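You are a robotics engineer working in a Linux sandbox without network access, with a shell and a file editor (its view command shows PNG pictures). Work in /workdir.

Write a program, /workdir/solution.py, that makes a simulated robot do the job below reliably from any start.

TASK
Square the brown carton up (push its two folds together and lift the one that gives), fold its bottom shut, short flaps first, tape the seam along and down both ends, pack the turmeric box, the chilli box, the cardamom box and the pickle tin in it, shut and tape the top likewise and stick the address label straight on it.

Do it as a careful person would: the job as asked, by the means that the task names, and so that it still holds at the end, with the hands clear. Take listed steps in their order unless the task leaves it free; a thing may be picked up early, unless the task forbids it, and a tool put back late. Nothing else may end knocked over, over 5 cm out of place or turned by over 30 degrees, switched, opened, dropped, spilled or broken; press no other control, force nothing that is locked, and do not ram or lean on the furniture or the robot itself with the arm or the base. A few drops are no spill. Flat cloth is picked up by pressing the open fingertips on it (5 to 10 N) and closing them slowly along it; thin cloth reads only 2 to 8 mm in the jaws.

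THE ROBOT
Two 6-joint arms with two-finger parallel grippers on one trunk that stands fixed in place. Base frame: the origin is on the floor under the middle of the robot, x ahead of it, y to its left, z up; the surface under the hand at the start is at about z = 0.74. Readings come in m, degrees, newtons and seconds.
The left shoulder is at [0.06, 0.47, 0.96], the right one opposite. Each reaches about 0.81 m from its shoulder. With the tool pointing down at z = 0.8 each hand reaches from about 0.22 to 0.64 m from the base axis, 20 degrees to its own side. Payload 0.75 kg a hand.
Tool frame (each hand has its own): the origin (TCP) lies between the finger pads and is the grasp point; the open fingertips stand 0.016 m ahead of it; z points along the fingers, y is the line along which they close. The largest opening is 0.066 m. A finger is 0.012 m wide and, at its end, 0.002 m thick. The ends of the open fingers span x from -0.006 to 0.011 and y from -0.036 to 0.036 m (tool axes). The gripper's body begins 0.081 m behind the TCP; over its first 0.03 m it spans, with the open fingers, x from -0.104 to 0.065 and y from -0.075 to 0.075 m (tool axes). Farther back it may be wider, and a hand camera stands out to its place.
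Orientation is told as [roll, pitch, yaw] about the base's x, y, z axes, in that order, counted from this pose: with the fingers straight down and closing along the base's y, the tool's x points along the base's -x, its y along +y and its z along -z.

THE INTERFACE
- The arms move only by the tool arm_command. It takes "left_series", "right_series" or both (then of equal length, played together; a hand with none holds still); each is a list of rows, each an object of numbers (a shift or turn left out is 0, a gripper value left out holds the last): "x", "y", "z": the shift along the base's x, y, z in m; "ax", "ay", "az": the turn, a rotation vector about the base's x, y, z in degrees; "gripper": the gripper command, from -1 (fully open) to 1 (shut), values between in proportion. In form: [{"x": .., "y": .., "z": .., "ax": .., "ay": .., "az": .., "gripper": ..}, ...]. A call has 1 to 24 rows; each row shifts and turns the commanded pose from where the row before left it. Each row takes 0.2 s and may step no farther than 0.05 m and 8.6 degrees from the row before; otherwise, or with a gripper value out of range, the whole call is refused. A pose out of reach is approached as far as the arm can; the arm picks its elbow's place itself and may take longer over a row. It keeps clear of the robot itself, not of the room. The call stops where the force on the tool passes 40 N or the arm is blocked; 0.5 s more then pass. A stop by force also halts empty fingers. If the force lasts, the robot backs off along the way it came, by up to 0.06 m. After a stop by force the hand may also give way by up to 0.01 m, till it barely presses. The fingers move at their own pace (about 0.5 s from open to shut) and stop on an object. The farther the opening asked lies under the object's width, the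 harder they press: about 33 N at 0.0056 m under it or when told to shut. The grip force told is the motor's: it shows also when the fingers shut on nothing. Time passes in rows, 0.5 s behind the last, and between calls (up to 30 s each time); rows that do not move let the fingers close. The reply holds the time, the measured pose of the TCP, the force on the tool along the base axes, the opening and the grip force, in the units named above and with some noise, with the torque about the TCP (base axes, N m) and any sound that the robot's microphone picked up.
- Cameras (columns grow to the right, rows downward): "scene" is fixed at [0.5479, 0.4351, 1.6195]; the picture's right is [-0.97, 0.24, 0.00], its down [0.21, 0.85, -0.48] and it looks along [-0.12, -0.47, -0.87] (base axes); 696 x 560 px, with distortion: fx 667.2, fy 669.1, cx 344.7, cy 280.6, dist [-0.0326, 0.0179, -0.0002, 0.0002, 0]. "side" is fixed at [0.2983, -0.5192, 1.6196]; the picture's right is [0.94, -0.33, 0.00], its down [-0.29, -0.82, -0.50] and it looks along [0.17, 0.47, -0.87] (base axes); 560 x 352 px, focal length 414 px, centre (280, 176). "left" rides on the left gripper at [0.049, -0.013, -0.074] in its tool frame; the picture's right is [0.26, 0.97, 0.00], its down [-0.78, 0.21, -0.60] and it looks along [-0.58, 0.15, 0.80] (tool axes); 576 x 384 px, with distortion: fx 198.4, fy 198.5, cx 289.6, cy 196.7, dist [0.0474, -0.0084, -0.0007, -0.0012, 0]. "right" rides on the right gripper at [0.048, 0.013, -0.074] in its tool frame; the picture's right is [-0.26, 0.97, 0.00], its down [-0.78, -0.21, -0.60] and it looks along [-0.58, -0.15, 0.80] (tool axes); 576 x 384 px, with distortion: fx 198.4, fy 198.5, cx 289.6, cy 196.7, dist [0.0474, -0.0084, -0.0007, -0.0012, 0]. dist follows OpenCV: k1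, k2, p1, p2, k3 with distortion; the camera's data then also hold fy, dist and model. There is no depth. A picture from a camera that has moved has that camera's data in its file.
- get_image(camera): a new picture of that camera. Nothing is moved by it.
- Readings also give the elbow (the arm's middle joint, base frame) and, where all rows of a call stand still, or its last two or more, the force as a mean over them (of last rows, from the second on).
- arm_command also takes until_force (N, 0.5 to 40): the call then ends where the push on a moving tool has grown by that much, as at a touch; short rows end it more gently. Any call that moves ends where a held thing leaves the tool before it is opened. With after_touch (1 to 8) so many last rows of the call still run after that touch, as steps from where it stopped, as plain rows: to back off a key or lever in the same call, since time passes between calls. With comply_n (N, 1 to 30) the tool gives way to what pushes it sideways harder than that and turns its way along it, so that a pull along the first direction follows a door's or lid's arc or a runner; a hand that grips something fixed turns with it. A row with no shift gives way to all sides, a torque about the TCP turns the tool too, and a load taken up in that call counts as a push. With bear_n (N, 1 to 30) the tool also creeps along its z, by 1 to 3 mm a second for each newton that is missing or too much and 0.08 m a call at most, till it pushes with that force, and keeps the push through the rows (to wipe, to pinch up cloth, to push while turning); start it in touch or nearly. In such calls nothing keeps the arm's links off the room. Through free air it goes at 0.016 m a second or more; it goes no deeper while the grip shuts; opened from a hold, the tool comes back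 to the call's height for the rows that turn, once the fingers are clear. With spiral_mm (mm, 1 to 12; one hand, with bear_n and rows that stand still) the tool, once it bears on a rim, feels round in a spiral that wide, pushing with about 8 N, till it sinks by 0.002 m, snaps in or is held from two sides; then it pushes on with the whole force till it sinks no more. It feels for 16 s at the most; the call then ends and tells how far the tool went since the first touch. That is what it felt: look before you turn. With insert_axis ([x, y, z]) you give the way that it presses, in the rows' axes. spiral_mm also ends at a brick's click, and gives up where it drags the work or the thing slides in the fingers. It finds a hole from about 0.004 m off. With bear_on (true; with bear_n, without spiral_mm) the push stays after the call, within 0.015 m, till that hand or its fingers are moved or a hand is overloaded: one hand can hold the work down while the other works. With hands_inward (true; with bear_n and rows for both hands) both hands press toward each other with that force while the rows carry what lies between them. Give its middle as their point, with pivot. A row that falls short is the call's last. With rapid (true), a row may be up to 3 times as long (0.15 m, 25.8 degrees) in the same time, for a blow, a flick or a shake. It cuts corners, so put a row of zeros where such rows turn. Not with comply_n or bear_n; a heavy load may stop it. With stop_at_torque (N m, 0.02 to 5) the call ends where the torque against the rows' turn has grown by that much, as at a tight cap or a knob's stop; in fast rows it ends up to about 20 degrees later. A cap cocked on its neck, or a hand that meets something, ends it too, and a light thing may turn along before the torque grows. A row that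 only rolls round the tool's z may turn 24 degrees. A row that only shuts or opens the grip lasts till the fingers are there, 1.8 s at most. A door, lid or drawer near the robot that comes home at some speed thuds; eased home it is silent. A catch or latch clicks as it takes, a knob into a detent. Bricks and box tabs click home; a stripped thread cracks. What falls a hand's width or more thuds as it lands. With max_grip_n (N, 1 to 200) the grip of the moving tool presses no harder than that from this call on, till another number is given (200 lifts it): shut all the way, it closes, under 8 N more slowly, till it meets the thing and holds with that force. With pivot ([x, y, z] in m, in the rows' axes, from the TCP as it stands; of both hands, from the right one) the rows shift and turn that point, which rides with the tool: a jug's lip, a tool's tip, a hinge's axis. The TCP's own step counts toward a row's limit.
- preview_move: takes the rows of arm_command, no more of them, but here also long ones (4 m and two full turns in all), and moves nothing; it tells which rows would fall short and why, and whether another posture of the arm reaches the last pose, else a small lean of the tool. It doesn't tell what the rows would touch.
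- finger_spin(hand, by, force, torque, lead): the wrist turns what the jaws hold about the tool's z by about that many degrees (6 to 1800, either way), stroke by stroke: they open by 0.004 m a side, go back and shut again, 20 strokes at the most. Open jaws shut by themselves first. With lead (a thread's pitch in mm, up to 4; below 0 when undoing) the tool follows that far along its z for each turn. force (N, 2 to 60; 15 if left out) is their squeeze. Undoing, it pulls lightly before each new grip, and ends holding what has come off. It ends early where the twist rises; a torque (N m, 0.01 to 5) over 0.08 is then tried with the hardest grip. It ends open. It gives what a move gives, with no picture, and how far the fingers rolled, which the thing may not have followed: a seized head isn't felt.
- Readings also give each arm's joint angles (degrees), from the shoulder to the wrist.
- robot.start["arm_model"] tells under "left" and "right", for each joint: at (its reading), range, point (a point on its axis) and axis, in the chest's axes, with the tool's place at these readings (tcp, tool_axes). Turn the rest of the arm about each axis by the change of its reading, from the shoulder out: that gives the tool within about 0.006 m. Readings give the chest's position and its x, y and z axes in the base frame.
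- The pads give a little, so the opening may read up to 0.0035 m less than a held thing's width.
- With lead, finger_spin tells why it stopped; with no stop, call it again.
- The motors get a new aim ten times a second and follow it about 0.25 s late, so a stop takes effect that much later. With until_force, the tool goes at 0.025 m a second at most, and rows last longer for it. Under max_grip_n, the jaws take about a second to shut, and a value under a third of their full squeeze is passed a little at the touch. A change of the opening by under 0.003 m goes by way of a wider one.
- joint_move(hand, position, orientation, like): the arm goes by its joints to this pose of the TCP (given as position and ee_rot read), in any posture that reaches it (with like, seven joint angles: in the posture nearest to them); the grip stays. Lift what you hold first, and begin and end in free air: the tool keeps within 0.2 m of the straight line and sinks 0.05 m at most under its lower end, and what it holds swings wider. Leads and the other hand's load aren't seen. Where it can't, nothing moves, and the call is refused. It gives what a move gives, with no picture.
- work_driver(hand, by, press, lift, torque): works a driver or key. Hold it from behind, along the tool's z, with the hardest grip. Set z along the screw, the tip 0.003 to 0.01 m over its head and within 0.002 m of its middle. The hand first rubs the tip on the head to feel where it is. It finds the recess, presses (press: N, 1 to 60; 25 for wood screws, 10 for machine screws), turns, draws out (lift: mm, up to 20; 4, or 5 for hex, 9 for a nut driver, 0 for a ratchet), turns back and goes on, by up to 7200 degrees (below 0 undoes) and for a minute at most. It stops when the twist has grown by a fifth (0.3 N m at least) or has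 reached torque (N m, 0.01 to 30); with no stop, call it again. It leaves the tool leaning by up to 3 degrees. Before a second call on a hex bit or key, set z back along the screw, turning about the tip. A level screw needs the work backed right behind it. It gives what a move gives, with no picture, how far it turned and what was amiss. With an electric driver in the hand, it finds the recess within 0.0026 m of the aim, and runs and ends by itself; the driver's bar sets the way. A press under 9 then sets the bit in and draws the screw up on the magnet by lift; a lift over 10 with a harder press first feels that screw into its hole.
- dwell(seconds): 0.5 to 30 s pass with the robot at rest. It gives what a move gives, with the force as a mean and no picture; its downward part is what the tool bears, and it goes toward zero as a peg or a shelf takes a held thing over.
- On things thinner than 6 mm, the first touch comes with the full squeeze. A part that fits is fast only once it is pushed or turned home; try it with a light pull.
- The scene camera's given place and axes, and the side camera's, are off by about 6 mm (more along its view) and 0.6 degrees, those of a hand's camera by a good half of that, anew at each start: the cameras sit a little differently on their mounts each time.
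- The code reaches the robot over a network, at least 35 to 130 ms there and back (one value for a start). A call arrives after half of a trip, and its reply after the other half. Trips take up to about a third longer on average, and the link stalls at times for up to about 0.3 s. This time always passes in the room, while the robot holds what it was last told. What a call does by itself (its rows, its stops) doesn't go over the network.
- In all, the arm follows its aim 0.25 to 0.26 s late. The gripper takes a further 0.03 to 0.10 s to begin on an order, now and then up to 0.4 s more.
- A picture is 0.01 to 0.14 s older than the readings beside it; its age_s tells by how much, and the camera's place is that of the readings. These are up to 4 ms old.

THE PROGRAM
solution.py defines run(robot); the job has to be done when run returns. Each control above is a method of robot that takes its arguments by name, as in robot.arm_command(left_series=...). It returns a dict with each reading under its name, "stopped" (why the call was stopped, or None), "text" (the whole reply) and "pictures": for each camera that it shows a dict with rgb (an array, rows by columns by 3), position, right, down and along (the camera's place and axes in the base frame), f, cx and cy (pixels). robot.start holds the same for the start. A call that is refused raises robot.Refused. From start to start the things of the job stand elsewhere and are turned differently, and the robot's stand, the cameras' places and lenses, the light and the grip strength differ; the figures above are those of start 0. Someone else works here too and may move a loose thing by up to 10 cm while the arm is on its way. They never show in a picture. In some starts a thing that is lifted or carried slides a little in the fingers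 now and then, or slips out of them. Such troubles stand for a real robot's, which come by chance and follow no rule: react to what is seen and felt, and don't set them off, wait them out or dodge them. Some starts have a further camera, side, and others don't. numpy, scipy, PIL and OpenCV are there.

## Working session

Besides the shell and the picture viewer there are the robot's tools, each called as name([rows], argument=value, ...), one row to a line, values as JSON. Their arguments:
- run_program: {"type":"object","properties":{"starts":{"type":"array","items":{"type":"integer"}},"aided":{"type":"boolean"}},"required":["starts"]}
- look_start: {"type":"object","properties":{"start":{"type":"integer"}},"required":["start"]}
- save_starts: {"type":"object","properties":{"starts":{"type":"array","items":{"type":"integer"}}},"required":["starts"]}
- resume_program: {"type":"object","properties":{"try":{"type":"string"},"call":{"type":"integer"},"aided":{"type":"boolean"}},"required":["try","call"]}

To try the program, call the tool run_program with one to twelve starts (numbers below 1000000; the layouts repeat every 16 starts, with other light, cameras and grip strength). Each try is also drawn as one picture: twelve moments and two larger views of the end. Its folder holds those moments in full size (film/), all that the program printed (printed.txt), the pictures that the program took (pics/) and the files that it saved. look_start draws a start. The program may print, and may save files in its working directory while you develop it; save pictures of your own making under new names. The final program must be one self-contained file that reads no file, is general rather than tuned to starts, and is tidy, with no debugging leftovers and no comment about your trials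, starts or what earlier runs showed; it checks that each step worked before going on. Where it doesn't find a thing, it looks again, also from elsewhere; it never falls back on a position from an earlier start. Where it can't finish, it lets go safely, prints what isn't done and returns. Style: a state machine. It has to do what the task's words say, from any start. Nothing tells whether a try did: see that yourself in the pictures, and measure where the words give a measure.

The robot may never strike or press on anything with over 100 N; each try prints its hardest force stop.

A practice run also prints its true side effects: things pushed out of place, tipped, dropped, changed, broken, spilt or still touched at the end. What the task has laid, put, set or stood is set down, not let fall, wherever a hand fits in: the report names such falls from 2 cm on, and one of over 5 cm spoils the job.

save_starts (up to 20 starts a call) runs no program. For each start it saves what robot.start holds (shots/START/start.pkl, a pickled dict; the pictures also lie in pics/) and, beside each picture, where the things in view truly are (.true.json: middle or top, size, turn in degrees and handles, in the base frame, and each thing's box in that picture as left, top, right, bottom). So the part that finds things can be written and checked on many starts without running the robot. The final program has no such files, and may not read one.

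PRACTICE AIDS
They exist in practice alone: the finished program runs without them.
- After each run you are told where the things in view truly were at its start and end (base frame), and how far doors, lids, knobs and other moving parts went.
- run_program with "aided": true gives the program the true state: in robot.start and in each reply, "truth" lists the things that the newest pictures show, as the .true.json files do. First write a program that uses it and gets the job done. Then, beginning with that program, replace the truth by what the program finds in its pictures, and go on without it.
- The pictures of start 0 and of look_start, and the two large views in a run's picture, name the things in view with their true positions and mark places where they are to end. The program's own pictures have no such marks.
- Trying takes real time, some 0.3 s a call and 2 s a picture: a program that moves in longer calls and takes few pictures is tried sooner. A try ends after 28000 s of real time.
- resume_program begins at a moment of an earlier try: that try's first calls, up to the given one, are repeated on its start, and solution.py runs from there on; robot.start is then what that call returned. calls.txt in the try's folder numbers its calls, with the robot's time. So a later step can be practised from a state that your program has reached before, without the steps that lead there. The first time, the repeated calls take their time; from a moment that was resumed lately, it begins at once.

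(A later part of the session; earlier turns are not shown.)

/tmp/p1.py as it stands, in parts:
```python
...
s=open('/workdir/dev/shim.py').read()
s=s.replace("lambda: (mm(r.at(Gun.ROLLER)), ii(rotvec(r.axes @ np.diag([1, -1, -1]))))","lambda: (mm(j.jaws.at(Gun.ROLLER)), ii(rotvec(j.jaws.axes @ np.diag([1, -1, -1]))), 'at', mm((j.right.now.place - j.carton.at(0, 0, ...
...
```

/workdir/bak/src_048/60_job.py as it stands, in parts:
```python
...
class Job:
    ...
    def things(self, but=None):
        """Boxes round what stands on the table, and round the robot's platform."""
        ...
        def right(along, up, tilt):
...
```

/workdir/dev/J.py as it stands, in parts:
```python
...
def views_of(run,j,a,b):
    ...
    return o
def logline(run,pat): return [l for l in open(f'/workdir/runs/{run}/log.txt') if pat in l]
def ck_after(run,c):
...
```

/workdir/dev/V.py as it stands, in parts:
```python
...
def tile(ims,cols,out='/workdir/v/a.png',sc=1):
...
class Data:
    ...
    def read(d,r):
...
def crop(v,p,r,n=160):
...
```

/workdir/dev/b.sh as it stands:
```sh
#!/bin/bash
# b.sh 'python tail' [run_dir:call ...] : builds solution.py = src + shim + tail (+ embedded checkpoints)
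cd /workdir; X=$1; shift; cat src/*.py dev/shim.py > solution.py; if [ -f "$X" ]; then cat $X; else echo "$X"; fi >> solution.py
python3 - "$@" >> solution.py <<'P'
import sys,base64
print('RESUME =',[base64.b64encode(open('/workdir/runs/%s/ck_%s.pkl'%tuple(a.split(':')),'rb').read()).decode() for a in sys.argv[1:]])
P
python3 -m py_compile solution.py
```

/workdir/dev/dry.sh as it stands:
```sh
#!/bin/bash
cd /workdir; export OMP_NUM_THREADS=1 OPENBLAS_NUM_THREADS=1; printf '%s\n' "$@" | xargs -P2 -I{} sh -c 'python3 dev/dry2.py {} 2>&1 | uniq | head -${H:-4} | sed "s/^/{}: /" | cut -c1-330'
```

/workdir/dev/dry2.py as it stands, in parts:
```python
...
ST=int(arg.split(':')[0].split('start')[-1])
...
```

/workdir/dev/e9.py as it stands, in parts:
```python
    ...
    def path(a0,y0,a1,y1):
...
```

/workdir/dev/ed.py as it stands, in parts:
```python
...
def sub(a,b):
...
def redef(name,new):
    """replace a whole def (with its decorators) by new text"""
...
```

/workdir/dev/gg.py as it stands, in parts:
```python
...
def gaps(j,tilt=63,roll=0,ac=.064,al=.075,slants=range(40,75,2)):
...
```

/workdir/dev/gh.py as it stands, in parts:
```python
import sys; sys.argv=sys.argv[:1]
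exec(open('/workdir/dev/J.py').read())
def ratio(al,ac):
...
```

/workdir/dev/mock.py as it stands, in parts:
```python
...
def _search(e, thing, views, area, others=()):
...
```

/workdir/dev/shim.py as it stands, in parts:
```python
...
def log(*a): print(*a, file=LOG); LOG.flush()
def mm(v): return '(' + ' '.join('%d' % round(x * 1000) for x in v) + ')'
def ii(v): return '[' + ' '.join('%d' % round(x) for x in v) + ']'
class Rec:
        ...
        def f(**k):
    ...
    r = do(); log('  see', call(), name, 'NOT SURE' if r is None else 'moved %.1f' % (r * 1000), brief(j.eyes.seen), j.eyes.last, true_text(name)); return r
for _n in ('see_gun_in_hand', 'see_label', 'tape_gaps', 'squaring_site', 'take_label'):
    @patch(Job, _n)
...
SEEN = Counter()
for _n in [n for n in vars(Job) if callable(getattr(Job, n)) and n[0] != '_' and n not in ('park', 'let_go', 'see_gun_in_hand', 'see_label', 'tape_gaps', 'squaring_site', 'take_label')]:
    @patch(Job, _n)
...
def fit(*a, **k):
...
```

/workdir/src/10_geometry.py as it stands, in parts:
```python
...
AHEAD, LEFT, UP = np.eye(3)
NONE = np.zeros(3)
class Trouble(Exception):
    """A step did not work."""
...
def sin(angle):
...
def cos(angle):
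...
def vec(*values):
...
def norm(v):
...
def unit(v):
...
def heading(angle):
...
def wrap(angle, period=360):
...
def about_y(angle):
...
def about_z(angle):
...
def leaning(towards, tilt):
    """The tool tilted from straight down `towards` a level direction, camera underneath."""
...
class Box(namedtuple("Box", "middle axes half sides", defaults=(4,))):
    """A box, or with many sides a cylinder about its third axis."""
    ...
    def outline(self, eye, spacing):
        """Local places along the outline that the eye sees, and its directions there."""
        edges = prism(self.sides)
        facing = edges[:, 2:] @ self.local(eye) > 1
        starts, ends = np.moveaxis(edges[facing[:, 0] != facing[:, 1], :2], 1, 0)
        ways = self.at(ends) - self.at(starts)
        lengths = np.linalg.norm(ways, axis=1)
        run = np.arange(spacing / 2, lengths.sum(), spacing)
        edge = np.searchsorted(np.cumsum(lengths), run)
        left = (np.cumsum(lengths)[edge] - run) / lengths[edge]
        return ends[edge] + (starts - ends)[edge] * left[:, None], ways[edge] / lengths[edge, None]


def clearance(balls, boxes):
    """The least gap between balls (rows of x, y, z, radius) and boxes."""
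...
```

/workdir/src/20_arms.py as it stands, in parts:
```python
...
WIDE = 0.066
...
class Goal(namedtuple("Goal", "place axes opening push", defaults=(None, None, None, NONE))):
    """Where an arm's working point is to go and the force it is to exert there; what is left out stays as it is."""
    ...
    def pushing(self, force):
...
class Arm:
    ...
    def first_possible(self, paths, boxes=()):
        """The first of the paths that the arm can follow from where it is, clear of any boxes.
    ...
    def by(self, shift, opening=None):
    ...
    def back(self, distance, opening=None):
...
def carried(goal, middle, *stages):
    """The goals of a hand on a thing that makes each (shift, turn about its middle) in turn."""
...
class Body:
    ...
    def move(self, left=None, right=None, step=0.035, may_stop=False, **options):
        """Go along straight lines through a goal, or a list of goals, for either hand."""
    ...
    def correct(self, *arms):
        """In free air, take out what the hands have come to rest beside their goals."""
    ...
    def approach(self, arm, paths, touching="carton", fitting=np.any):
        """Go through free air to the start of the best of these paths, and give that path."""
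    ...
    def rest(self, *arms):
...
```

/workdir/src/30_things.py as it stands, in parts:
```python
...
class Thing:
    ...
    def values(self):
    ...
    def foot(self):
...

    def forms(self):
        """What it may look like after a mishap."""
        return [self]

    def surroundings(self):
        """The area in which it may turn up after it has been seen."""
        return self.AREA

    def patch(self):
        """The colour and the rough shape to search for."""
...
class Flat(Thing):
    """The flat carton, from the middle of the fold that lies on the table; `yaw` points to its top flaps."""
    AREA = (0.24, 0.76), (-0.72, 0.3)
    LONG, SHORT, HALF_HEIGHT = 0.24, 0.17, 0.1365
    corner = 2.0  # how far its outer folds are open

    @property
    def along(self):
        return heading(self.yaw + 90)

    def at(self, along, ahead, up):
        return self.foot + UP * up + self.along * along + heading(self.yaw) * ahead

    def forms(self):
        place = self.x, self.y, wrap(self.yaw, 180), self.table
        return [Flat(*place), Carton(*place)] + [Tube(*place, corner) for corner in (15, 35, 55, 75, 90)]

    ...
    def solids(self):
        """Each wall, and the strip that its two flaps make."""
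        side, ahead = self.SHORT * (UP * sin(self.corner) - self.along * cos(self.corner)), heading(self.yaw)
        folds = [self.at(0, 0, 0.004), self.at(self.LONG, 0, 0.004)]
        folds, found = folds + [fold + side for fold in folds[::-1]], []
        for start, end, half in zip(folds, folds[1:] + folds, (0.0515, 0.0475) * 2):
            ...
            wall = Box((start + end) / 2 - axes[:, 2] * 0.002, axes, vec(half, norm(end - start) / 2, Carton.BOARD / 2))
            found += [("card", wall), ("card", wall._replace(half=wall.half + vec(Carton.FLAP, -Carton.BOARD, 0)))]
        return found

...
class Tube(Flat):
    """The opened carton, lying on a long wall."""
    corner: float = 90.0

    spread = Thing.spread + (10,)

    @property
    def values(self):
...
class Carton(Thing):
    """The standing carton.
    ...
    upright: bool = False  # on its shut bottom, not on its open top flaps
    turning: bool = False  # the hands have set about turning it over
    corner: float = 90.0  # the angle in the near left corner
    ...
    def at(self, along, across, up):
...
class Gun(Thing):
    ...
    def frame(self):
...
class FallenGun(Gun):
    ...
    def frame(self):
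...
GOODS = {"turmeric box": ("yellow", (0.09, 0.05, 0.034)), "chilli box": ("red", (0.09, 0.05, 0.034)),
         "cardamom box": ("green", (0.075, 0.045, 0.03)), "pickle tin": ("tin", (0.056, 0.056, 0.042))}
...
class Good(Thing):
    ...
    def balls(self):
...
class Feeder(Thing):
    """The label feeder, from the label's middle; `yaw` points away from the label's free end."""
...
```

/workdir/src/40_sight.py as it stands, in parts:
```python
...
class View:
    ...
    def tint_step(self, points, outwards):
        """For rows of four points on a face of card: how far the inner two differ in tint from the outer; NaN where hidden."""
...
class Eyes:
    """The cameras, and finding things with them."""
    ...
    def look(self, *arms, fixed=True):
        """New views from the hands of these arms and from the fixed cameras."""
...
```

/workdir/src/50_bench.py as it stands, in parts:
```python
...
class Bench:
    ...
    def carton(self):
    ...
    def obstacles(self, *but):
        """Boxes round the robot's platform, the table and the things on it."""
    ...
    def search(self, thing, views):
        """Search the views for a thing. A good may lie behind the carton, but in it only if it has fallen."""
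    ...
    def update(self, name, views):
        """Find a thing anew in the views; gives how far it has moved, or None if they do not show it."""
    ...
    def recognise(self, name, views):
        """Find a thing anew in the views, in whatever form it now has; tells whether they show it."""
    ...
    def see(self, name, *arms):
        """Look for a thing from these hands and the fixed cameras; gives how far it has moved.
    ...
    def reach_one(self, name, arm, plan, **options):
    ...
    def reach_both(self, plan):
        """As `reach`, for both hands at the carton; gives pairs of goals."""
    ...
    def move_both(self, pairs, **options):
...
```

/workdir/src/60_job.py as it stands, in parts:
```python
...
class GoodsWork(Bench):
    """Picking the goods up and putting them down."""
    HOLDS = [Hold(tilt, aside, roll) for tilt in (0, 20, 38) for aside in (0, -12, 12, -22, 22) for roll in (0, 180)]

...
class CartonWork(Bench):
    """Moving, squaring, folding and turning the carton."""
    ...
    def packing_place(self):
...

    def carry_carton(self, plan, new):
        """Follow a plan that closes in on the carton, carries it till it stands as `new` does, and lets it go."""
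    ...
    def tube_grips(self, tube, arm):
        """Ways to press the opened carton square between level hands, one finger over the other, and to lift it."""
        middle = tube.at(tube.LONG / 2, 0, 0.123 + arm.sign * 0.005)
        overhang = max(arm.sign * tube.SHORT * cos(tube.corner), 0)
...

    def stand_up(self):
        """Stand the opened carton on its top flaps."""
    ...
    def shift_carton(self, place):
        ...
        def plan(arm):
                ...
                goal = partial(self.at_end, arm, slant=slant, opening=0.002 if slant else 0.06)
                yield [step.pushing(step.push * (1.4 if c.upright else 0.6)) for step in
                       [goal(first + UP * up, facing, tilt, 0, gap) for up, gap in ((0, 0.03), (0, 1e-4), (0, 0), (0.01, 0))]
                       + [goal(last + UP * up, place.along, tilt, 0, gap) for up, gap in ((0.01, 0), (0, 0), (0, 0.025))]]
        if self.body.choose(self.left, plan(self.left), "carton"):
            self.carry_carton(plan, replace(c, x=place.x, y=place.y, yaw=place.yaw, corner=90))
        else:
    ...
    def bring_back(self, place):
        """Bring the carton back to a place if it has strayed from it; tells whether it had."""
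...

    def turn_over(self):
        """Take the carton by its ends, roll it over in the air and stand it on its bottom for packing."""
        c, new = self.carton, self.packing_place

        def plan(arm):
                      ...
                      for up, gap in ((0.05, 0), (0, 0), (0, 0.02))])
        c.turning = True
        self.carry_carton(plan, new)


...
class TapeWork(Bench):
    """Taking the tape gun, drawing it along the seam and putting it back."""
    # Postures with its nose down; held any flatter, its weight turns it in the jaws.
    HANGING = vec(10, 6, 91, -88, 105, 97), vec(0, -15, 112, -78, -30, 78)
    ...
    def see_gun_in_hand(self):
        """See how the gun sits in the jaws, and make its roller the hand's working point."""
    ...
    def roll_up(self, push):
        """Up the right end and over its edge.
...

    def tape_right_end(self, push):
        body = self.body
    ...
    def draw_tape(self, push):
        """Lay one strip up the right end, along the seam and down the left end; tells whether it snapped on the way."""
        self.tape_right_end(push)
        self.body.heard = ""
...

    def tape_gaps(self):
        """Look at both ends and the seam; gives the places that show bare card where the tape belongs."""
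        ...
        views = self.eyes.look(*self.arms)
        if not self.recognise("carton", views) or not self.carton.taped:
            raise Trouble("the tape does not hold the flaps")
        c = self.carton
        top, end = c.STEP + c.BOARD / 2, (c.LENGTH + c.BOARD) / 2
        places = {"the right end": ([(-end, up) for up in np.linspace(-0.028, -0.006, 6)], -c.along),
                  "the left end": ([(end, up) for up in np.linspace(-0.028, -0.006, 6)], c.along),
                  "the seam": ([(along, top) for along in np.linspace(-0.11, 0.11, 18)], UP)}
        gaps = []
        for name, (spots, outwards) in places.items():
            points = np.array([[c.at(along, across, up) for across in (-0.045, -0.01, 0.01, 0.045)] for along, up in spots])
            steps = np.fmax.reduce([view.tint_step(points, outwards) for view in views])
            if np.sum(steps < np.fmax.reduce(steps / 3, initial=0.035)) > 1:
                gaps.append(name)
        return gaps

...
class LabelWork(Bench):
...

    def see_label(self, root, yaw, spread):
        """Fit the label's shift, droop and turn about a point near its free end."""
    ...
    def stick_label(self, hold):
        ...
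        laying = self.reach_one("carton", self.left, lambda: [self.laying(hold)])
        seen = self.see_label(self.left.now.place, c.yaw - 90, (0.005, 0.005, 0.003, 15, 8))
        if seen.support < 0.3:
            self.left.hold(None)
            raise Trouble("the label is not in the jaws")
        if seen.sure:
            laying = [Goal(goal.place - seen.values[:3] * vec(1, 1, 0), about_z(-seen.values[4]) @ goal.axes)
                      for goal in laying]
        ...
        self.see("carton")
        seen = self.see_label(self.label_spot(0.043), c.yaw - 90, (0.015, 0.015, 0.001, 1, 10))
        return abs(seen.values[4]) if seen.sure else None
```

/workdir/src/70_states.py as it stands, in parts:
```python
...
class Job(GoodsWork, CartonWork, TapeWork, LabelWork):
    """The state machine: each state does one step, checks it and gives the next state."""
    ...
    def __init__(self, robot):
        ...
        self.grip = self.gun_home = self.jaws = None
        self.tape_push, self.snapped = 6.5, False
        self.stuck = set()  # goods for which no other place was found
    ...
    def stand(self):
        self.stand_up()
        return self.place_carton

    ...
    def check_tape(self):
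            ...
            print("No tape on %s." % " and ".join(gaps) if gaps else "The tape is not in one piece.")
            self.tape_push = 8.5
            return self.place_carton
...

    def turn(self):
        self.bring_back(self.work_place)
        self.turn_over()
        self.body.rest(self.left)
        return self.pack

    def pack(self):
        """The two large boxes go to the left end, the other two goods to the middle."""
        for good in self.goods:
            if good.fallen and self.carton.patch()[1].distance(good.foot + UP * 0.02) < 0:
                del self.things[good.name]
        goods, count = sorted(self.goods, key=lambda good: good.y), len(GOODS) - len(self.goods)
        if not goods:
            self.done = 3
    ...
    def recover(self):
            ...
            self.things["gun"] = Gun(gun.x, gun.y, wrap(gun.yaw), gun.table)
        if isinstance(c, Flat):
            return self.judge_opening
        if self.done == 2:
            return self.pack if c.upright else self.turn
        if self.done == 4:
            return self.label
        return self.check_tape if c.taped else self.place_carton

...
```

```bash
cd /workdir && cat > /tmp/e.py <<'E'
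exec(open('/workdir/dev/ed.py').read())
# label
redef('see_label','''
    def see_label(self, root, yaw, droop, spread):
        """Fit the label's shift, droop and turn about a point near its free end."""
        def build(values):
            axes = about_z(yaw + values[4]) @ about_y(values[3])
            return [("paper", Box(root + values[:3] + axes[:, 0] * 0.043, axes, Feeder.LABEL / 2))]
        return fit(build, (0, 0, 0, droop, 0), spread, self.eyes.look(self.right), (0.024, 0.014, 0.008, 0.004))
''')
sub("c.yaw - 90, (0.005, 0.005, 0.003, 15, 8))\n        if seen.support < 0.3:","c.yaw - 90, 27, (0.005, 0.005, 0.003, 6, 8))\n        if seen.support < 0.25:")
sub("        if seen.sure:\n            laying","        if seen.support > 0.4:\n            laying")
sub("c.yaw - 90, (0.015, 0.015, 0.001, 1, 10))","c.yaw - 90, 0, (0.015, 0.015, 0.001, 1, 10))")
# tape check
sub('''        if not self.recognise("carton", views) or not self.carton.taped:
            raise Trouble("the tape does not hold the flaps")
        c = self.carton
''','''        if self.update("carton", views) is None:
            raise Trouble("the shut carton is not in sight")
''')
sub("-0.006, 6)], -c.along),","-0.006, 6)], -c.along, 0.035),")
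sub("-0.006, 6)], c.along),","-0.006, 6)], c.along, 0.035),")
sub("0.11, 18)], UP)}","0.11, 18)], UP, 0.2)}")
sub("for name, (spots, outwards) in places","for name, (spots, outwards, least) in places")
sub("initial=0.035)) > 1:\n                gaps.append(name)\n","initial=least)) > 1:\n                gaps.append(name)\n        if gaps:\n            self.recognise(\"carton\", views)\n        else:\n            c.flaps[:] = 90\n")
redef('tape_right_end','''
    def tape_right_end(self):
        body, push = self.body, self.PUSH
        self.reach_one("carton", self.right, lambda: [self.roll_up(push)])
        for _ in range(3):
            self.see_gun_in_hand()
            way, body.heard = self.roll_up(push), ""
            body.move(right=way[0], step=0.01)
            body.correct(self.right)
            body.move(right=way[1:], step=0.005)
            if body.heard.endswith("rip"):
                return
            if not body.heard:
                push = self.HARDER
            body.move(right=self.right.by(-self.carton.along * 0.035))
        raise Trouble("the tape does not take on the right end")
''')
sub("self.tape_right_end(push)","self.tape_right_end()")
sub('''    # Postures with its nose down;''','''    PUSH, HARDER = 6.5, 8.5  # of the roller on the card: at first, and where the tape has not taken
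    # Postures with its nose down;''')
sub("self.tape_push, self.snapped = 6.5, False","self.tape_push, self.snapped = self.PUSH, False")
sub("self.tape_push = 8.5","self.tape_push = self.HARDER")
# holds
sub("for tilt in (0, 20, 38) for aside in (0, -12, 12, -22, 22) for roll in (0, 180)]","for tilt in (0, 20, 38, 56) for aside in (0, -12, 12, -22, 22)\n             for roll in (0, 180) if tilt < 40 or not roll]")
# turning
sub('''    corner = 2.0  # how far its outer folds are open
''','''    corner = 2.0  # how far its outer folds are open
    shut, upright = 0, False
''')
sub('''        place = self.x, self.y, wrap(self.yaw, 180), self.table
''','''        if self.shut:
            return Carton(*self.at(self.LONG / 2, 0, 0)[:2], self.yaw, self.table, turning=True).forms()
        place = self.x, self.y, wrap(self.yaw, 180), self.table
''')
sub('''"""Each wall, and the strip that its two flaps make."""''','''"""Each wall, and the strip that its open flaps make."""''')
sub('''            found += [("card", wall), ("card", wall._replace(half=wall.half + vec(Carton.FLAP, -Carton.BOARD, 0)))]
''','''            found += [("card", wall), ("card", Box(wall.middle - ahead * self.shut * Carton.FLAP / 2, axes, wall.half
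                                                   + vec(Carton.FLAP / (2 if self.shut else 1), -Carton.BOARD, 0)))]
''')
sub('''    corner: float = 90.0

    spread''','''    corner: float = 90.0
    shut: int = 0  # 1 or -1 where the end ahead or behind is taped

    spread''')
sub("turning: bool = False  # the hands have set about turning it over","turning: bool = False  # the hands have set about turning it over, and it has not been seen upright since")
redef('Carton.forms','''
    def forms(self):
        if self.turning:
            return [replace(self, upright=False, flaps=np.full(4, 90.0)), Carton(self.x, self.y, self.yaw, self.table, True),
                    *(Tube(*self.at(-Flat.LONG / 2, 0, 0)[:2], self.yaw, self.table, shut=end) for end in (1, -1))]
        if not self.upright and self.flaps.max() < 20:
            return [self] + Flat(self.x, self.y, 0, self.table).forms()
        return [self] + [replace(self, flaps=vec(*flaps)) for flaps in self.STAGES]
''')
sub("middle = tube.at(tube.LONG / 2, 0, 0.123 + arm.sign * 0.005)","middle = tube.at(tube.LONG / 2, -0.015 * tube.shut, 0.123 + arm.sign * 0.005)")
redef('stand_up','''
    def stand_up(self, new):
        """Roll the lying carton onto its top flaps or, once that is shut, onto its bottom."""
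        tube = self.carton
        way, height, tilt = (tube.shut, 0.066, 46) if tube.shut else (1, tube.HALF_HEIGHT, 75)

        def plan(arm):
            goal = partial(self.at_end, arm)
            last = new.foot + new.across * way * (0.034 + arm.sign * 0.005) + UP * height
            high = new.foot + vec(0.01, 0, 0.21)
            for gripping, roll in self.tube_grips(tube, arm):
                rolling = carried(goal(high + UP * arm.sign * 0.005, LEFT, 90, roll), high, (NONE, LEFT * 90 * way))
                yield gripping + rolling + [goal(last + UP * up, new.along, tilt, roll + 90 * way, gap)
                                            for up, gap in ((0.03, 0), (0, 0), (0, 0.02))]
        self.carry_carton(plan, new, 1.5 if tube.shut else 1)
''')
redef('carry_carton','''
    def carry_carton(self, plan, new, firmness):
        """Follow a plan that closes in on the carton, carries it till it stands as `new` does, and lets it go."""
        pairs = [[goal.pushing(goal.push * firmness) for goal in pair] for pair in self.reach_both(plan)]
        self.carton.turning = new.turning
        self.move_both(pairs[1:3], step=0.006)
        self.move_both(pairs[3:-2], step=0.012)
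        self.things["carton"] = new
        self.move_both(pairs[-2:], step=0.006)
        self.body.move(*(arm.first_possible([[arm.back(0.03)], [arm.goal]]) for arm in self.arms))
        if not new.turning:
            self.see("carton")
''')
sub('''                yield [step.pushing(step.push * (1.4 if c.upright else 0.6)) for step in
                       [goal(first + UP * up, facing, tilt, 0, gap) for up, gap in ((0, 0.03), (0, 1e-4), (0, 0), (0.01, 0))]
                       + [goal(last + UP * up, place.along, tilt, 0, gap) for up, gap in ((0.01, 0), (0, 0), (0, 0.025))]]
''','''                yield ([goal(first + UP * up, facing, tilt, 0, gap) for up, gap in ((0, 0.03), (0, 1e-4), (0, 0), (0.01, 0))]
                       + [goal(last + UP * up, place.along, tilt, 0, gap) for up, gap in ((0.01, 0), (0, 0), (0, 0.025))])
''')
sub("yaw=place.yaw, corner=90))","yaw=place.yaw, corner=90, turning=False),\n                              1.4 if c.upright else 0.6)")
sub('''    def turn_over(self):
        """Take the carton by its ends, roll it over in the air and stand it on its bottom for packing."""
        c, new = self.carton, self.packing_place
''','''    def turn_over(self, new):
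        """Take the carton by its ends, roll it over in the air and stand it on its bottom."""
        c = self.carton
''')
sub('''        c.turning = True
        self.carry_carton(plan, new)
''','''        self.carry_carton(plan, new, 1.5)
''')
sub("        self.stand_up()\n        return self.place_carton","        self.stand_up(self.work_place)\n        return self.place_carton")
redef('Job.turn','''
    def turn(self):
        upright = replace(self.packing_place, turning=True)
        if isinstance(self.carton, Tube):
            self.stand_up(upright)
        else:
            self.bring_back(self.work_place)
            self.turn_over(upright)
        if not self.recognise("carton", self.eyes.look(*self.arms)) or not self.carton.upright:
            raise Trouble("the carton does not stand on its bottom")
        self.body.rest(self.left)
        return self.pack
''')
sub('''        if isinstance(c, Flat):
            return self.judge_opening
        if self.done == 2:
            return self.pack if c.upright else self.turn
''','''        if self.done == 2:
            return self.pack if c.upright else self.turn
        if isinstance(c, Flat):
            return self.judge_opening
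''')
E
python3 /tmp/e.py
cat > /tmp/std.txt <<'E'
STOP = lambda j,n,k: (n=='recover' and k>5) or j.body.time>1700 or (n=='tape' and k>5)
E
dev/b.sh /tmp/std.txt; cat > /tmp/a.py <<'E'
exec(open('/workdir/dev/J.py').read())
import os
for d in sorted(glob.glob('/workdir/runs/06[48]_*')):
    r=os.path.basename(d); L=open(d+'/log.txt').read().split('== turn')
    if len(L)<2: continue
    sees=[l for l in L[1].split('== ')[0].split('\n') if l.startswith('  see')]; c=int(sees[-1].split()[1])
    j=ck_after(r,c); V=views_of(r,j,c-len(j.eyes.cameras)+1,c)
    C=replace(j.packing_place,turning=True)
    print(r,' | '.join('%s %.2f %d =%d'%(mm(s.foot[:2]),f.support,f.count,f.merit*f.support) for s,f in [j.search(form,V) for form in C.forms()]))
E
python3 /tmp/a.py
```

```text
Traceback (most recent call last):
  File "/tmp/a.py", line 9, in <module>
    print(r,' | '.join('%s %.2f %d =%d'%(mm(s.foot[:2]),f.support,f.count,f.merit*f.support) for s,f in [j.search(form,V) for form in C.forms()]))
                                                                                                         ~~~~~~~~^^^^^^^^
  File "/workdir/src/50_bench.py", line 84, in search
    return self.eyes.search(thing, views, thing.surroundings(), others)
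           ~~~~~~~~~~~~~~~~^^^^^^^^^^^^^^^^^^^^^^^^^^^^^^^^^^^^^^^^^^^^
  File "/workdir/dev/shim.py", line 38, in new
    def new(self, *a, **k): return f(lambda: old(self, *a, **k), self, *a, **k)
                                   ~^^^^^^^^^^^^^^^^^^^^^^^^^^^^^^^^^^^^^^^^^^^
  File "/workdir/dev/shim.py", line 55, in _
    t = time.process_time(); seen, f = do(); e.last = 'sup %.2f n %d doubt %s cpu %.1f' % (f.support, f.count, mm(f.doubt[:2] * 10), time.process_time() - t); e.seen = seen
                                       ~~^^
  File "/workdir/dev/shim.py", line 38, in <lambda>
    def new(self, *a, **k): return f(lambda: old(self, *a, **k), self, *a, **k)
                                             ~~~^^^^^^^^^^^^^^^
  File "/workdir/src/40_sight.py", line 275, in search
    near, found = self.refine(thing, views)
                  ~~~~~~~~~~~^^^^^^^^^^^^^^
  File "/workdir/src/40_sight.py", line 270, in refine
    found = fit(lambda values: thing.with_values(values).solids(), thing.values, thing.spread, views, reaches)
  File "/workdir/dev/shim.py", line 113, in fit
    LASTFIT = _fit(*a, **k); return LASTFIT
  File "/workdir/src/40_sight.py", line 184, in fit
    marks = [view.find_edges(solids, reach) for view in views]
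             ~~~~~~~~~~~~~~~^^^^^^^^^^^^^^^
  File "/workdir/src/40_sight.py", line 128, in find_edges
    solid, local, points, tangents, out = self.outline(solids)
                                          ~~~~~~~~~~~~^^^^^^^^
  File "/workdir/src/40_sight.py", line 115, in outline
    local, tangents = solid.outline(self.place, spacing)
                      ~~~~~~~~~~~~~^^^^^^^^^^^^^^^^^^^^^
  File "/workdir/src/10_geometry.py", line 135, in outline
    left = (np.cumsum(lengths)[edge] - run) / lengths[edge]
            ~~~~~~~~~~~~~~~~~~^^^^^^
IndexError: index 6 is out of bounds for axis 0 with size 6
```

```bash
cd /workdir && python3 - <<'E'
exec(open('/workdir/dev/ed.py').read())
sub("run = np.arange(spacing / 2, lengths.sum(), spacing)","run = np.arange(spacing / 2, lengths.sum() - 1e-9, spacing)")
E
dev/b.sh /tmp/std.txt; python3 /tmp/a.py
```

```text
064_start16 (438 -220) 0.71 358 =180 | (438 -220) 0.77 330 =194 | (477 -338) 0.44 235 =45 | (399 -336) 0.47 254 =56
064_start17 (445 -219) 0.75 450 =249 | (445 -218) 0.77 378 =224 | (487 -339) 0.57 348 =112 | (403 -339) 0.60 377 =136
064_start18 (442 -222) 0.72 382 =199 | (443 -222) 0.76 341 =198 | (482 -340) 0.46 250 =52 | (398 -334) 0.42 248 =43
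064_start19 (435 -221) 0.72 406 =209 | (436 -223) 0.74 416 =230 | (476 -342) 0.54 339 =98 | (386 -341) 0.33 212 =22
064_start21 (443 -222) 0.76 421 =240 | (444 -224) 0.75 351 =197 | (480 -342) 0.51 277 =70 | (403 -344) 0.56 315 =97
064_start22 (440 -221) 0.75 444 =251 | (440 -220) 0.77 395 =236 | (479 -339) 0.48 306 =71 | (439 -340) 0.22 150 =7
064_start25 (445 -222) 0.68 339 =158 | (444 -222) 0.70 325 =159 | (489 -342) 0.57 322 =103 | (404 -343) 0.64 380 =157
064_start26 (441 -219) 0.70 341 =165 | (440 -219) 0.75 331 =186 | (476 -337) 0.45 262 =53 | (394 -332) 0.46 245 =51
064_start27 (445 -224) 0.71 354 =176 | (445 -224) 0.69 297 =141 | (488 -343) 0.57 287 =91 | (437 -339) 0.27 146 =10
068_start28 (446 -221) 0.51 338 =88 | (445 -225) 0.43 255 =47 | (489 -343) 0.83 557 =383 | (405 -346) 0.75 518 =288
068_start29 (442 -223) 0.67 313 =141 | (443 -225) 0.75 320 =182 | (479 -343) 0.51 267 =68 | (393 -338) 0.32 174 =17
068_start30 (436 -222) 0.79 430 =266 | (436 -221) 0.78 354 =214 | (479 -338) 0.58 325 =110 | (397 -339) 0.60 352 =125
068_start32 (436 -221) 0.74 441 =239 | (435 -223) 0.80 390 =247 | (475 -342) 0.45 268 =55 | (427 -337) 0.31 186 =17
068_start33 (445 -222) 0.73 404 =214 | (444 -222) 0.76 385 =224 | (483 -333) 0.41 241 =41 | (403 -343) 0.60 354 =125
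068_start34 (436 -224) 0.78 467 =287 | (436 -224) 0.79 407 =251 | (482 -342) 0.58 352 =119 | (399 -343) 0.55 348 =104
068_start36 (436 -219) 0.79 427 =266 | (436 -219) 0.80 391 =249 | (477 -337) 0.53 308 =86 | (406 -339) 0.46 279 =58
068_start39 (438 -219) 0.79 463 =291 | (439 -219) 0.83 441 =303 | (481 -338) 0.49 299 =70 | (396 -333) 0.49 314 =76
068_start43 (437 -223) 0.76 445 =254 | (437 -223) 0.76 371 =216 | (473 -340) 0.49 293 =70 | (393 -336) 0.45 261 =51
068_start56 (433 -220) 0.70 305 =151 | (433 -220) 0.70 317 =155 | (478 -336) 0.55 295 =89 | (389 -354) 0.29 146 =12
068_start58 (441 -224) 0.67 280 =125 | (441 -224) 0.71 298 =150 | (473 -342) 0.43 223 =40 | (435 -338) 0.23 125 =6
```

```bash
cd /workdir && cat > /tmp/b.py <<'E'
exec(open('/workdir/dev/J.py').read())
ims=[]
for r in ('068_start28','064_start25','068_start58'):
    L=open(f'/workdir/runs/{r}/log.txt').read().split('== turn')
    sees=[l for l in L[1].split('== ')[0].split('\n') if l.startswith('  see')]; c=int(sees[-1].split()[1])
    j=ck_after(r,c); V=views_of(r,j,c-len(j.eyes.cameras)+1,c)
    for v in V[:3]: ims.append(cv2.resize(v.rgb,(384,256)) if v.camera.arm else cv2.resize(crop(v,j.packing_place.foot+UP*.1,.2,256),(256,256)))
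tile(ims,3)
E
python3 /tmp/b.py
```

```text
(768, 1152, 3)
```

View /workdir/v/a.png

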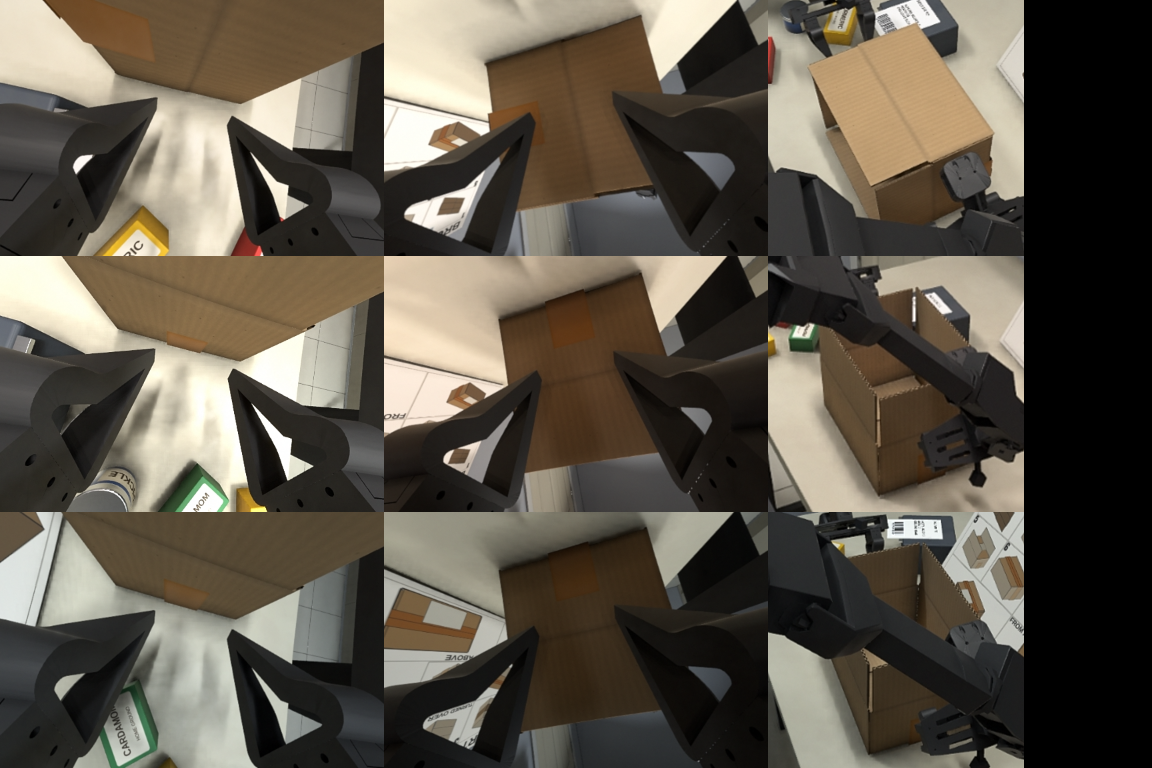

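```bash
cd /workdir && cat > /tmp/e.py <<'E'
exec(open('/workdir/dev/ed.py').read())
sub('''    shut, upright = 0, False
''','')
sub('''        if self.shut:
            return Carton(*self.at(self.LONG / 2, 0, 0)[:2], self.yaw, self.table, turning=True).forms()
''','')
sub('''"""Each wall, and the strip that its open flaps make."""''','''"""Each wall, and the strip that its two flaps make."""''')
sub('''            found += [("card", wall), ("card", Box(wall.middle - ahead * self.shut * Carton.FLAP / 2, axes, wall.half
                                                   + vec(Carton.FLAP / (2 if self.shut else 1), -Carton.BOARD, 0)))]
''','''            found += [("card", wall), ("card", wall._replace(half=wall.half + vec(Carton.FLAP, -Carton.BOARD, 0)))]
''')
sub('''    shut: int = 0  # 1 or -1 where the end ahead or behind is taped
''','')
sub("    turning: bool = False  # the hands have set about turning it over, and it has not been seen upright since\n","")
redef('Carton.forms','''
    def forms(self):
        if not self.upright and self.flaps.max() < 20:
            return [self] + Flat(self.x, self.y, 0, self.table).forms()
        return [self] + [replace(self, flaps=vec(*flaps)) for flaps in self.STAGES]
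''')
sub("tube.LONG / 2, -0.015 * tube.shut, 0.123","tube.LONG / 2, 0, 0.123")
redef('stand_up','''
    def stand_up(self, new, way=1):
        """Roll the lying carton onto its far end, or with `way` -1 onto its near end."""
        c = self.carton
        height, tilt, firmness = (0.066, 46, 1.5) if new.upright else (Tube.HALF_HEIGHT, 75, 1)

        def plan(arm):
            goal = partial(self.at_end, arm)
            tube = Tube(*c.at(-Tube.LONG / 2, way * 0.024, 0)[:2], c.yaw, c.table) if new.upright else c
            last = new.foot + new.across * way * (0.034 + arm.sign * 0.005) + UP * height
            high = new.foot + vec(0.01, 0, 0.21)
            for gripping, roll in self.tube_grips(tube, arm):
                rolling = carried(goal(high + UP * arm.sign * 0.005, LEFT, 90, roll), high, (NONE, LEFT * 90 * way))
                yield gripping + rolling + [goal(last + UP * up, new.along, tilt, roll + 90 * way, gap)
                                            for up, gap in ((0.03, 0), (0, 0), (0, 0.02))]
        self.carry_carton(plan, new, firmness)
''')
sub("        self.carton.turning = new.turning\n","")
sub('''        if not new.turning:
            self.see("carton")
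''','''        self.see("carton")
''')
sub("corner=90, turning=False),\n                              1.4 if","corner=90), 1.4 if")
sub('''    def turn_over(self, new):
        """Take the carton by its ends, roll it over in the air and stand it on its bottom."""
        c = self.carton
''','''    def turn_over(self):
        """Take the carton by its ends, roll it over in the air and stand it on its bottom for packing."""
        c, new = self.carton, self.packing_place
''')
redef('Job.turn','''
    def turn(self):
        self.bring_back(self.work_place)
        self.turn_over()
        return self.check_turn

    def check_turn(self):
        c, side = self.carton, self.taped_side()
        c.upright, c.flaps = not side, np.full(4, 90.0 if side else 0.0)
        if side == 180:
            return self.turn
        if side:
            self.stand_up(self.packing_place, side // 90)
            return self.check_turn
        return self.pack
''')
sub('''        if self.done == 2:
            return self.pack if c.upright else self.turn
        if isinstance(c, Flat):
            return self.judge_opening
''','''        if isinstance(c, Flat):
            return self.judge_opening
        if self.done == 2:
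            return self.pack if len(self.goods) < len(GOODS) else self.check_turn
''')
redef('tape_gaps','''
    def look_at_ends(self):
        c = self.carton
        for arm in self.arms:
            self.body.approach(arm, [[Goal(c.at(-arm.sign * 0.155, 0, 0.05 if c.flaps.max() > 20 else 0.125),
                                           leaning(arm.sign * c.along, tilt), WIDE)] for tilt in (28, 35, 42, 50)])
        views = self.eyes.look(*self.arms)
        if self.update("carton", views) is None:
            raise Trouble("the carton is not in sight")
        return views

    @staticmethod
    def tape_tint(views, start, end, outwards):
        """How far the tint of a face stands out from the card beside it, at places along a line; NaN where hidden."""
        line = np.linspace(start, end, 5 + int(norm(end - start) / 0.016))
        points = line[:, None] + np.outer((-0.045, -0.01, 0.01, 0.045), unit(np.cross(end - start, outwards)))
        return np.fmax.reduce([view.tint_step(points, outwards) for view in views])

    def tape_gaps(self):
        """Look at both ends and the seam; gives the places that show bare card where the tape belongs."""
        views, c = self.look_at_ends(), self.carton
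        top, end, left = c.STEP + c.BOARD / 2, (c.LENGTH + c.BOARD) / 2, heading(c.yaw + c.corner)
        places = {"the right end": (c.at(-end, 0, -0.028), c.at(-end, 0, -0.006), -left, 0.035),
                  "the left end": (c.at(end, 0, -0.028), c.at(end, 0, -0.006), left, 0.035),
                  "the seam": (c.at(-0.11, 0, top), c.at(0.11, 0, top), UP, 0.2)}
        gaps = []
        for name, (*line, least) in places.items():
            tint = self.tape_tint(views, *line)
            if np.sum(tint < np.fmax.reduce(tint / 3, initial=least)) > 1:
                gaps.append(name)
        c.flaps[:] = 90
        if gaps:
            self.recognise("carton", views)
        return gaps

    def taped_side(self):
        """Where the tape's ends show the shut bottom to be: 0 below, 90 ahead, 180 above and -90 behind."""
        views, c = self.look_at_ends(), self.carton

        def tint(side):
            spoke, left = heading(c.yaw + c.corner - 90) * sin(side) - UP * cos(side), heading(c.yaw + c.corner)
            middles = {sign: c.foot + UP * 0.092 + c.along * sign * (c.LENGTH + c.BOARD) / 2 for sign in (1, -1)}
            return sum(np.median(np.nan_to_num(self.tape_tint(views, middle + spoke * 0.06, middle + spoke * 0.08, sign * left)))
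                       for sign, middle in middles.items())
        return max((0, 90, 180, -90), key=lambda side: max(tint(side), 0.07))
''')
E
python3 /tmp/e.py; dev/b.sh /tmp/std.txt; cat > /tmp/a.py <<'E'
exec(open('/workdir/dev/J.py').read())
import os
for d in sorted(glob.glob('/workdir/runs/06[48]_*')):
    r=os.path.basename(d); T=open(d+'/log.txt').read(); L=T.split('== turn')
    if len(L)<2: continue
    sees=[l for l in L[1].split('== ')[0].split('\n') if l.startswith('  see')]; c2=int(sees[-1].split()[1]); c1=int(L[1].split()[1])
    o=r
    for c in (c1,c2):
        j=ck_after(r,c); V=views_of(r,j,c-len(j.eyes.cameras)+1,c); j.look_at_ends=lambda:V; rec=[]
        def tt(*a): t=TapeWork.tape_tint(*a); rec.append(np.median(np.nan_to_num(t))*100); return t
        j.tape_tint=tt; o+=' || %d %s'%(j.taped_side(),' '.join(ii(x) for x in np.reshape(rec,(4,2))))
        if c==c1: o+=str(TapeWork.tape_gaps(j))
    print(o)
E
python3 /tmp/a.py
```

```text
064_start16 || 180 [2 0] [1 0] [20 19] [1 0][] || 0 [12 17] [1 0] [1 2] [1 0]
064_start17 || 180 [3 0] [1 1] [9 10] [2 1][] || 0 [11 16] [2 0] [1 4] [1 0]
064_start18 || 180 [2 2] [2 2] [25 31] [1 2][] || 0 [15 19] [0 0] [1 2] [3 0]
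064_start19 || 180 [2 2] [2 1] [8 14] [4 1][] || 0 [15 22] [1 0] [1 2] [0 1]
064_start21 || 180 [1 0] [2 0] [39 14] [1 0][] || 0 [16 19] [0 0] [1 3] [1 0]
064_start22 || 180 [2 1] [3 1] [20 11] [1 0][] || 0 [14 16] [1 0] [1 3] [1 0]
064_start25 || 180 [1 1] [2 2] [7 18] [0 1][] || 0 [12 18] [1 0] [1 2] [1 2]
064_start26 || 180 [1 1] [1 2] [15 17] [1 1][] || 0 [14 18] [1 0] [1 1] [1 1]
064_start27 || 180 [3 1] [2 1] [31 8] [2 2][] || 0 [40 14] [0 0] [0 1] [1 2]
068_start28 || 180 [0 1] [1 1] [8 23] [1 1][] || 90 [1 1] [15 0] [0 2] [1 0]
068_start29 || 180 [0 2] [2 2] [12 32] [0 2][] || 0 [15 30] [0 1] [0 1] [1 0]
068_start30 || 180 [1 0] [1 1] [8 31] [2 0][] || 0 [9 16] [0 0] [1 2] [1 0]
068_start32 || 180 [3 0] [2 2] [16 18] [1 0][] || 0 [10 10] [0 0] [1 2] [3 0]
068_start33 || 180 [0 0] [2 2] [7 28] [1 1][] || 0 [14 21] [1 3] [1 3] [1 0]
068_start34 || 180 [1 1] [2 1] [5 25] [1 1][] || 0 [23 16] [2 0] [2 0] [1 0]
068_start36 || 180 [1 1] [2 2] [9 37] [1 2][] || 0 [13 28] [0 0] [0 2] [1 2]
068_start39 || 180 [3 0] [3 2] [7 30] [1 0][] || 0 [10 16] [0 0] [1 3] [1 0]
068_start43 || 180 [3 0] [2 1] [20 13] [0 0][] || 0 [13 10] [1 0] [0 2] [1 0]
068_start56 || 180 [3 0] [2 0] [29 30] [2 0][] || 0 [9 23] [0 0] [2 1] [1 0]
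068_start58 || 180 [5 1] [2 2] [56 19] [1 1][] || 0 [10 18] [2 0] [1 1] [0 2]
```

```bash
cd /workdir && cat >> dev/mock.py <<'E'
import os as _os
_sides = [int(x) for x in _os.environ.get('SIDE', '').split()]
_ts = Job.taped_side
Job.taped_side = lambda j: (_ts(j), _sides.pop(0) if _sides else 0)[1]
if _os.environ.get('SOMEONE'):
    _rng = np.random.default_rng(ST + 7); _left = [int(_rng.integers(0, 10))]
    def _search2(e, thing, views, area, others=()):
        r = _search(e, thing, views, area, others); names = [f.name for f in traceback.extract_stack()]
        if 'lift_good' in names or 'take_gun' in names:
            _left[0] -= 1
            if _left[0] == -1:
                j = JOB; name = getattr(thing, 'name', 'gun')
                for _ in range(200):
                    d = heading(_rng.uniform(0, 360)) * _rng.uniform(.06, .1); t = replace(thing, x=thing.x + d[0], y=thing.y + d[1])
                    b = t.balls() if name != 'gun' else np.array([(*t.frame.at(x[:3]), x[3]) for x in t.BALLS])
                    if clearance(b, j.obstacles(name, 'table')) > .012 and (b[:, 0] - b[:, 3]).min() > j.table.near + .005 and (b[:, 1] + b[:, 3]).max() < j.table.left:
                        print('someone', name, mm(thing.foot[:2]), '->', mm(t.foot[:2]), 'yaw %d' % wrap(t.yaw, 180), 'done', j.done); e.seen = t; return t, r[1]
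        return r
    Eyes.search = _search2
E
sed -i "s/'see_gun_in_hand', 'see_label', 'tape_gaps', 'squaring_site', 'take_label'):/'see_gun_in_hand', 'see_label', 'tape_gaps', 'taped_side', 'squaring_site', 'take_label'):/" dev/shim.py; dev/b.sh /tmp/std.txt;  H=3 dev/dry.sh $(seq 64 79) | grep -v "dry ok\|halted\|is done"; echo ---; SIDE="90 -90 180" H=3 dev/dry.sh $(seq 64 71) | grep -v "dry ok\|halted\|is done"
```

```text
---
```

```bash
cd /workdir && grep -A12 "== check_turn" /tmp/dry/72/log.txt | cut -c1-150 | head -20; grep -c . /tmp/dry/64/log.txt; grep -h "near" /tmp/dry/6[4-9]/log.txt /tmp/dry/7?/log.txt | awk '{k=$2; if(!(k in m)||$3<m[k])m[k]=$3} END{for(k in m)print k,m[k]}'; time (SOMEONE=1 H=4 timeout 560 dev/dry.sh $(seq 100 179) > /tmp/mc.txt); grep -c someone /tmp/mc.txt; for s in $(grep "Trouble\|Not done\|Error" /tmp/mc.txt | cut -d: -f1 | sort -u); do grep "^$s:" /tmp/mc.txt | head -3; done
```

```text
== check_turn call 254 t 403.4 cpu 5
== taped_side call 254 t 403.4 cpu 5
   a 256 look_at_ends:1962 l (440 -65 966) e(0 0 0) [49 48 37 -151 -66 136] 7.4s
   a 257 look_at_ends:1962 r (440 -375 966) e(0 0 0) [-2 6 101 28 76 -96] 1.8s
  see 261 carton moved 0.0 Carton (440 -220) yaw 0.0 corner 90.0 flaps [0 0 0 0]  
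  taped_side 261 0 cpu 0.3
== pack call 261 t 412.6 cpu 5
   a 265 lift_good:1330 r (270 53 817) e(0 0 0) [75 39 78 -32 51 77] 5.0s
  see 268 turmeric box moved 0.0 Good (294 62) yaw 20.5  
   m 269 lift_good:1334 | r (285 59 787) e(0 0 0) F[0 0 0] w66.0 q5=48 T-0.01
   m 270 lift_good:1336 | r (285 59 752) e(0 0 0) F[0 0 0] w66.0 q5=44 T-0.01
   m 271 lift_good:1337 | r (285 59 752) e(0 0 0) F[0 0 0] w50.0 q5=44 T-0.01
   m 272 lift_good:1343 | r (285 59 817) e(0 0 0) F[0 0 0] w50.0 q5=51 T-0.01
423
tape_left_end 24
stick_label -26
0
real	0m13.603s
user	0m24.055s
sys	0m2.568s
```

```bash
cd /workdir && sed -i "s/'see_label', 'tape_gaps', 'squaring_site', 'take_label')\]:/'see_label', 'tape_gaps', 'taped_side', 'squaring_site', 'take_label')]:/" dev/shim.py; dev/b.sh /tmp/std.txt; head -8 /tmp/mc.txt; SOMEONE=1 python3 dev/dry2.py 100 2>&1 | tail -3
```

```text
101: Traceback (most recent call last):
101:   File "/workdir/dev/dry2.py", line 37, in <module>
101:     exec(open('/workdir/dev/mock.py').read(),M.__dict__); M.ST=ST
101:     ~~~~^^^^^^^^^^^^^^^^^^^^^^^^^^^^^^^^^^^^^^^^^^^^^^^^
100: Traceback (most recent call last):
100:   File "/workdir/dev/dry2.py", line 37, in <module>
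100:     exec(open('/workdir/dev/mock.py').read(),M.__dict__); M.ST=ST
100:     ~~~~^^^^^^^^^^^^^^^^^^^^^^^^^^^^^^^^^^^^^^^^^^^^^^^^
    ~~~~^^^^^^^^^^^^^^^^^^^^^^^^^^^^^^^^^^^^^^^^^^^^^^^^
  File "<string>", line 42, in <module>
NameError: name 'ST' is not defined
```

```bash
cd /workdir && sed -i 's/^exec(open(.\/workdir\/dev\/mock.py.).read(),M.__dict__); M.ST=ST/M.ST=ST; exec(open("\/workdir\/dev\/mock.py").read(),M.__dict__)/' dev/dry2.py; time (SOMEONE=1 H=4 timeout 400 dev/dry.sh $(seq 100 179) > /tmp/mc.txt); grep -c someone /tmp/mc.txt; for s in $(grep "Trouble\|Not done\|Error\|Traceback" /tmp/mc.txt | cut -d: -f1 | sort -u); do grep "^$s:" /tmp/mc.txt | head -3; done
```

```text
75
real	6m40.013s
user	0m0.004s
sys	0m0.005s
```

```bash
cd /workdir && pkill -f dry2.py; grep -c "is done" /tmp/mc.txt; dev/b.sh /tmp/std.txt 068_start39:410; python3 dev/dry2.py 068_start39:410 2>&1 | tail -3 | cut -c1-200; head -14 /tmp/dry/068_start39_410/log.txt | cut -c1-120
cat > dev/x27.py <<'E'
STOP = lambda j,n,k: (n=='recover' and k>4) or j.body.time>1600 or (n=='tape' and k>4)
_turn_over = Job.turn_over
def _topple(j):
    k = int(abs(j.body.robot.start['left_position'][0]) * 10000) % 8
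    if k < 2 and not hasattr(j, 'toppled'):
        j.toppled = True; print('forced topple', 2 * k - 1); j.stand_up(j.packing_place, 2 * k - 1)
    else: _turn_over(j)
CartonWork.turn_over = _topple
E
dev/b.sh dev/x27.py; H=3 dev/dry.sh $(seq 64 79) | grep -v "dry ok\|halted\|is done"
```

```text
76
Trouble in pack: the pickle tin cannot be taken.
halted
068_start39:410 dry ok, t 719.7 pics 70 cpu 2 {'recover': 6, 'pack': 5}
== recover call 410 t 628.7 cpu 0
   m 412 let_go:2260 | r (481 -238 965) e(1 3 2) F[0 1 -5] w66.0 q5=48 T0.05
   m 413 retreat:434 | r (450 -250 1019) e(-1 3 -8) F[0 1 -5] w66.0 q5=58 T0.05
   m 414 let_go:2260 | l (325 448 1151) e(1 1 -3) F[1 0 0] w66.0 q5=80 T-0.04
== pack call 434 t 650.9 cpu 1
  XX Trouble('the pickle tin cannot be taken') ['pack:2225']
== recover call 434 t 650.9 cpu 1
   m 436 let_go:2260 | r (324 -447 1155) e(0 0 0) F[0 1 -5] w66.0 q5=82 T0.06
   m 437 let_go:2260 | l (326 447 1152) e(2 0 -3) F[1 0 0] w66.0 q5=80 T-0.04
== pack call 456 t 668.1 cpu 1
  XX Trouble('the pickle tin cannot be taken') ['pack:2225']
== recover call 456 t 668.1 cpu 1
   m 458 let_go:2260 | r (324 -447 1155) e(0 0 0) F[0 1 -5] w66.0 q5=82 T0.06
   m 459 let_go:2260 | l (326 447 1152) e(2 0 -3) F[1 0 0] w66.0 q5=80 T-0.04
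77: forced topple 1
```

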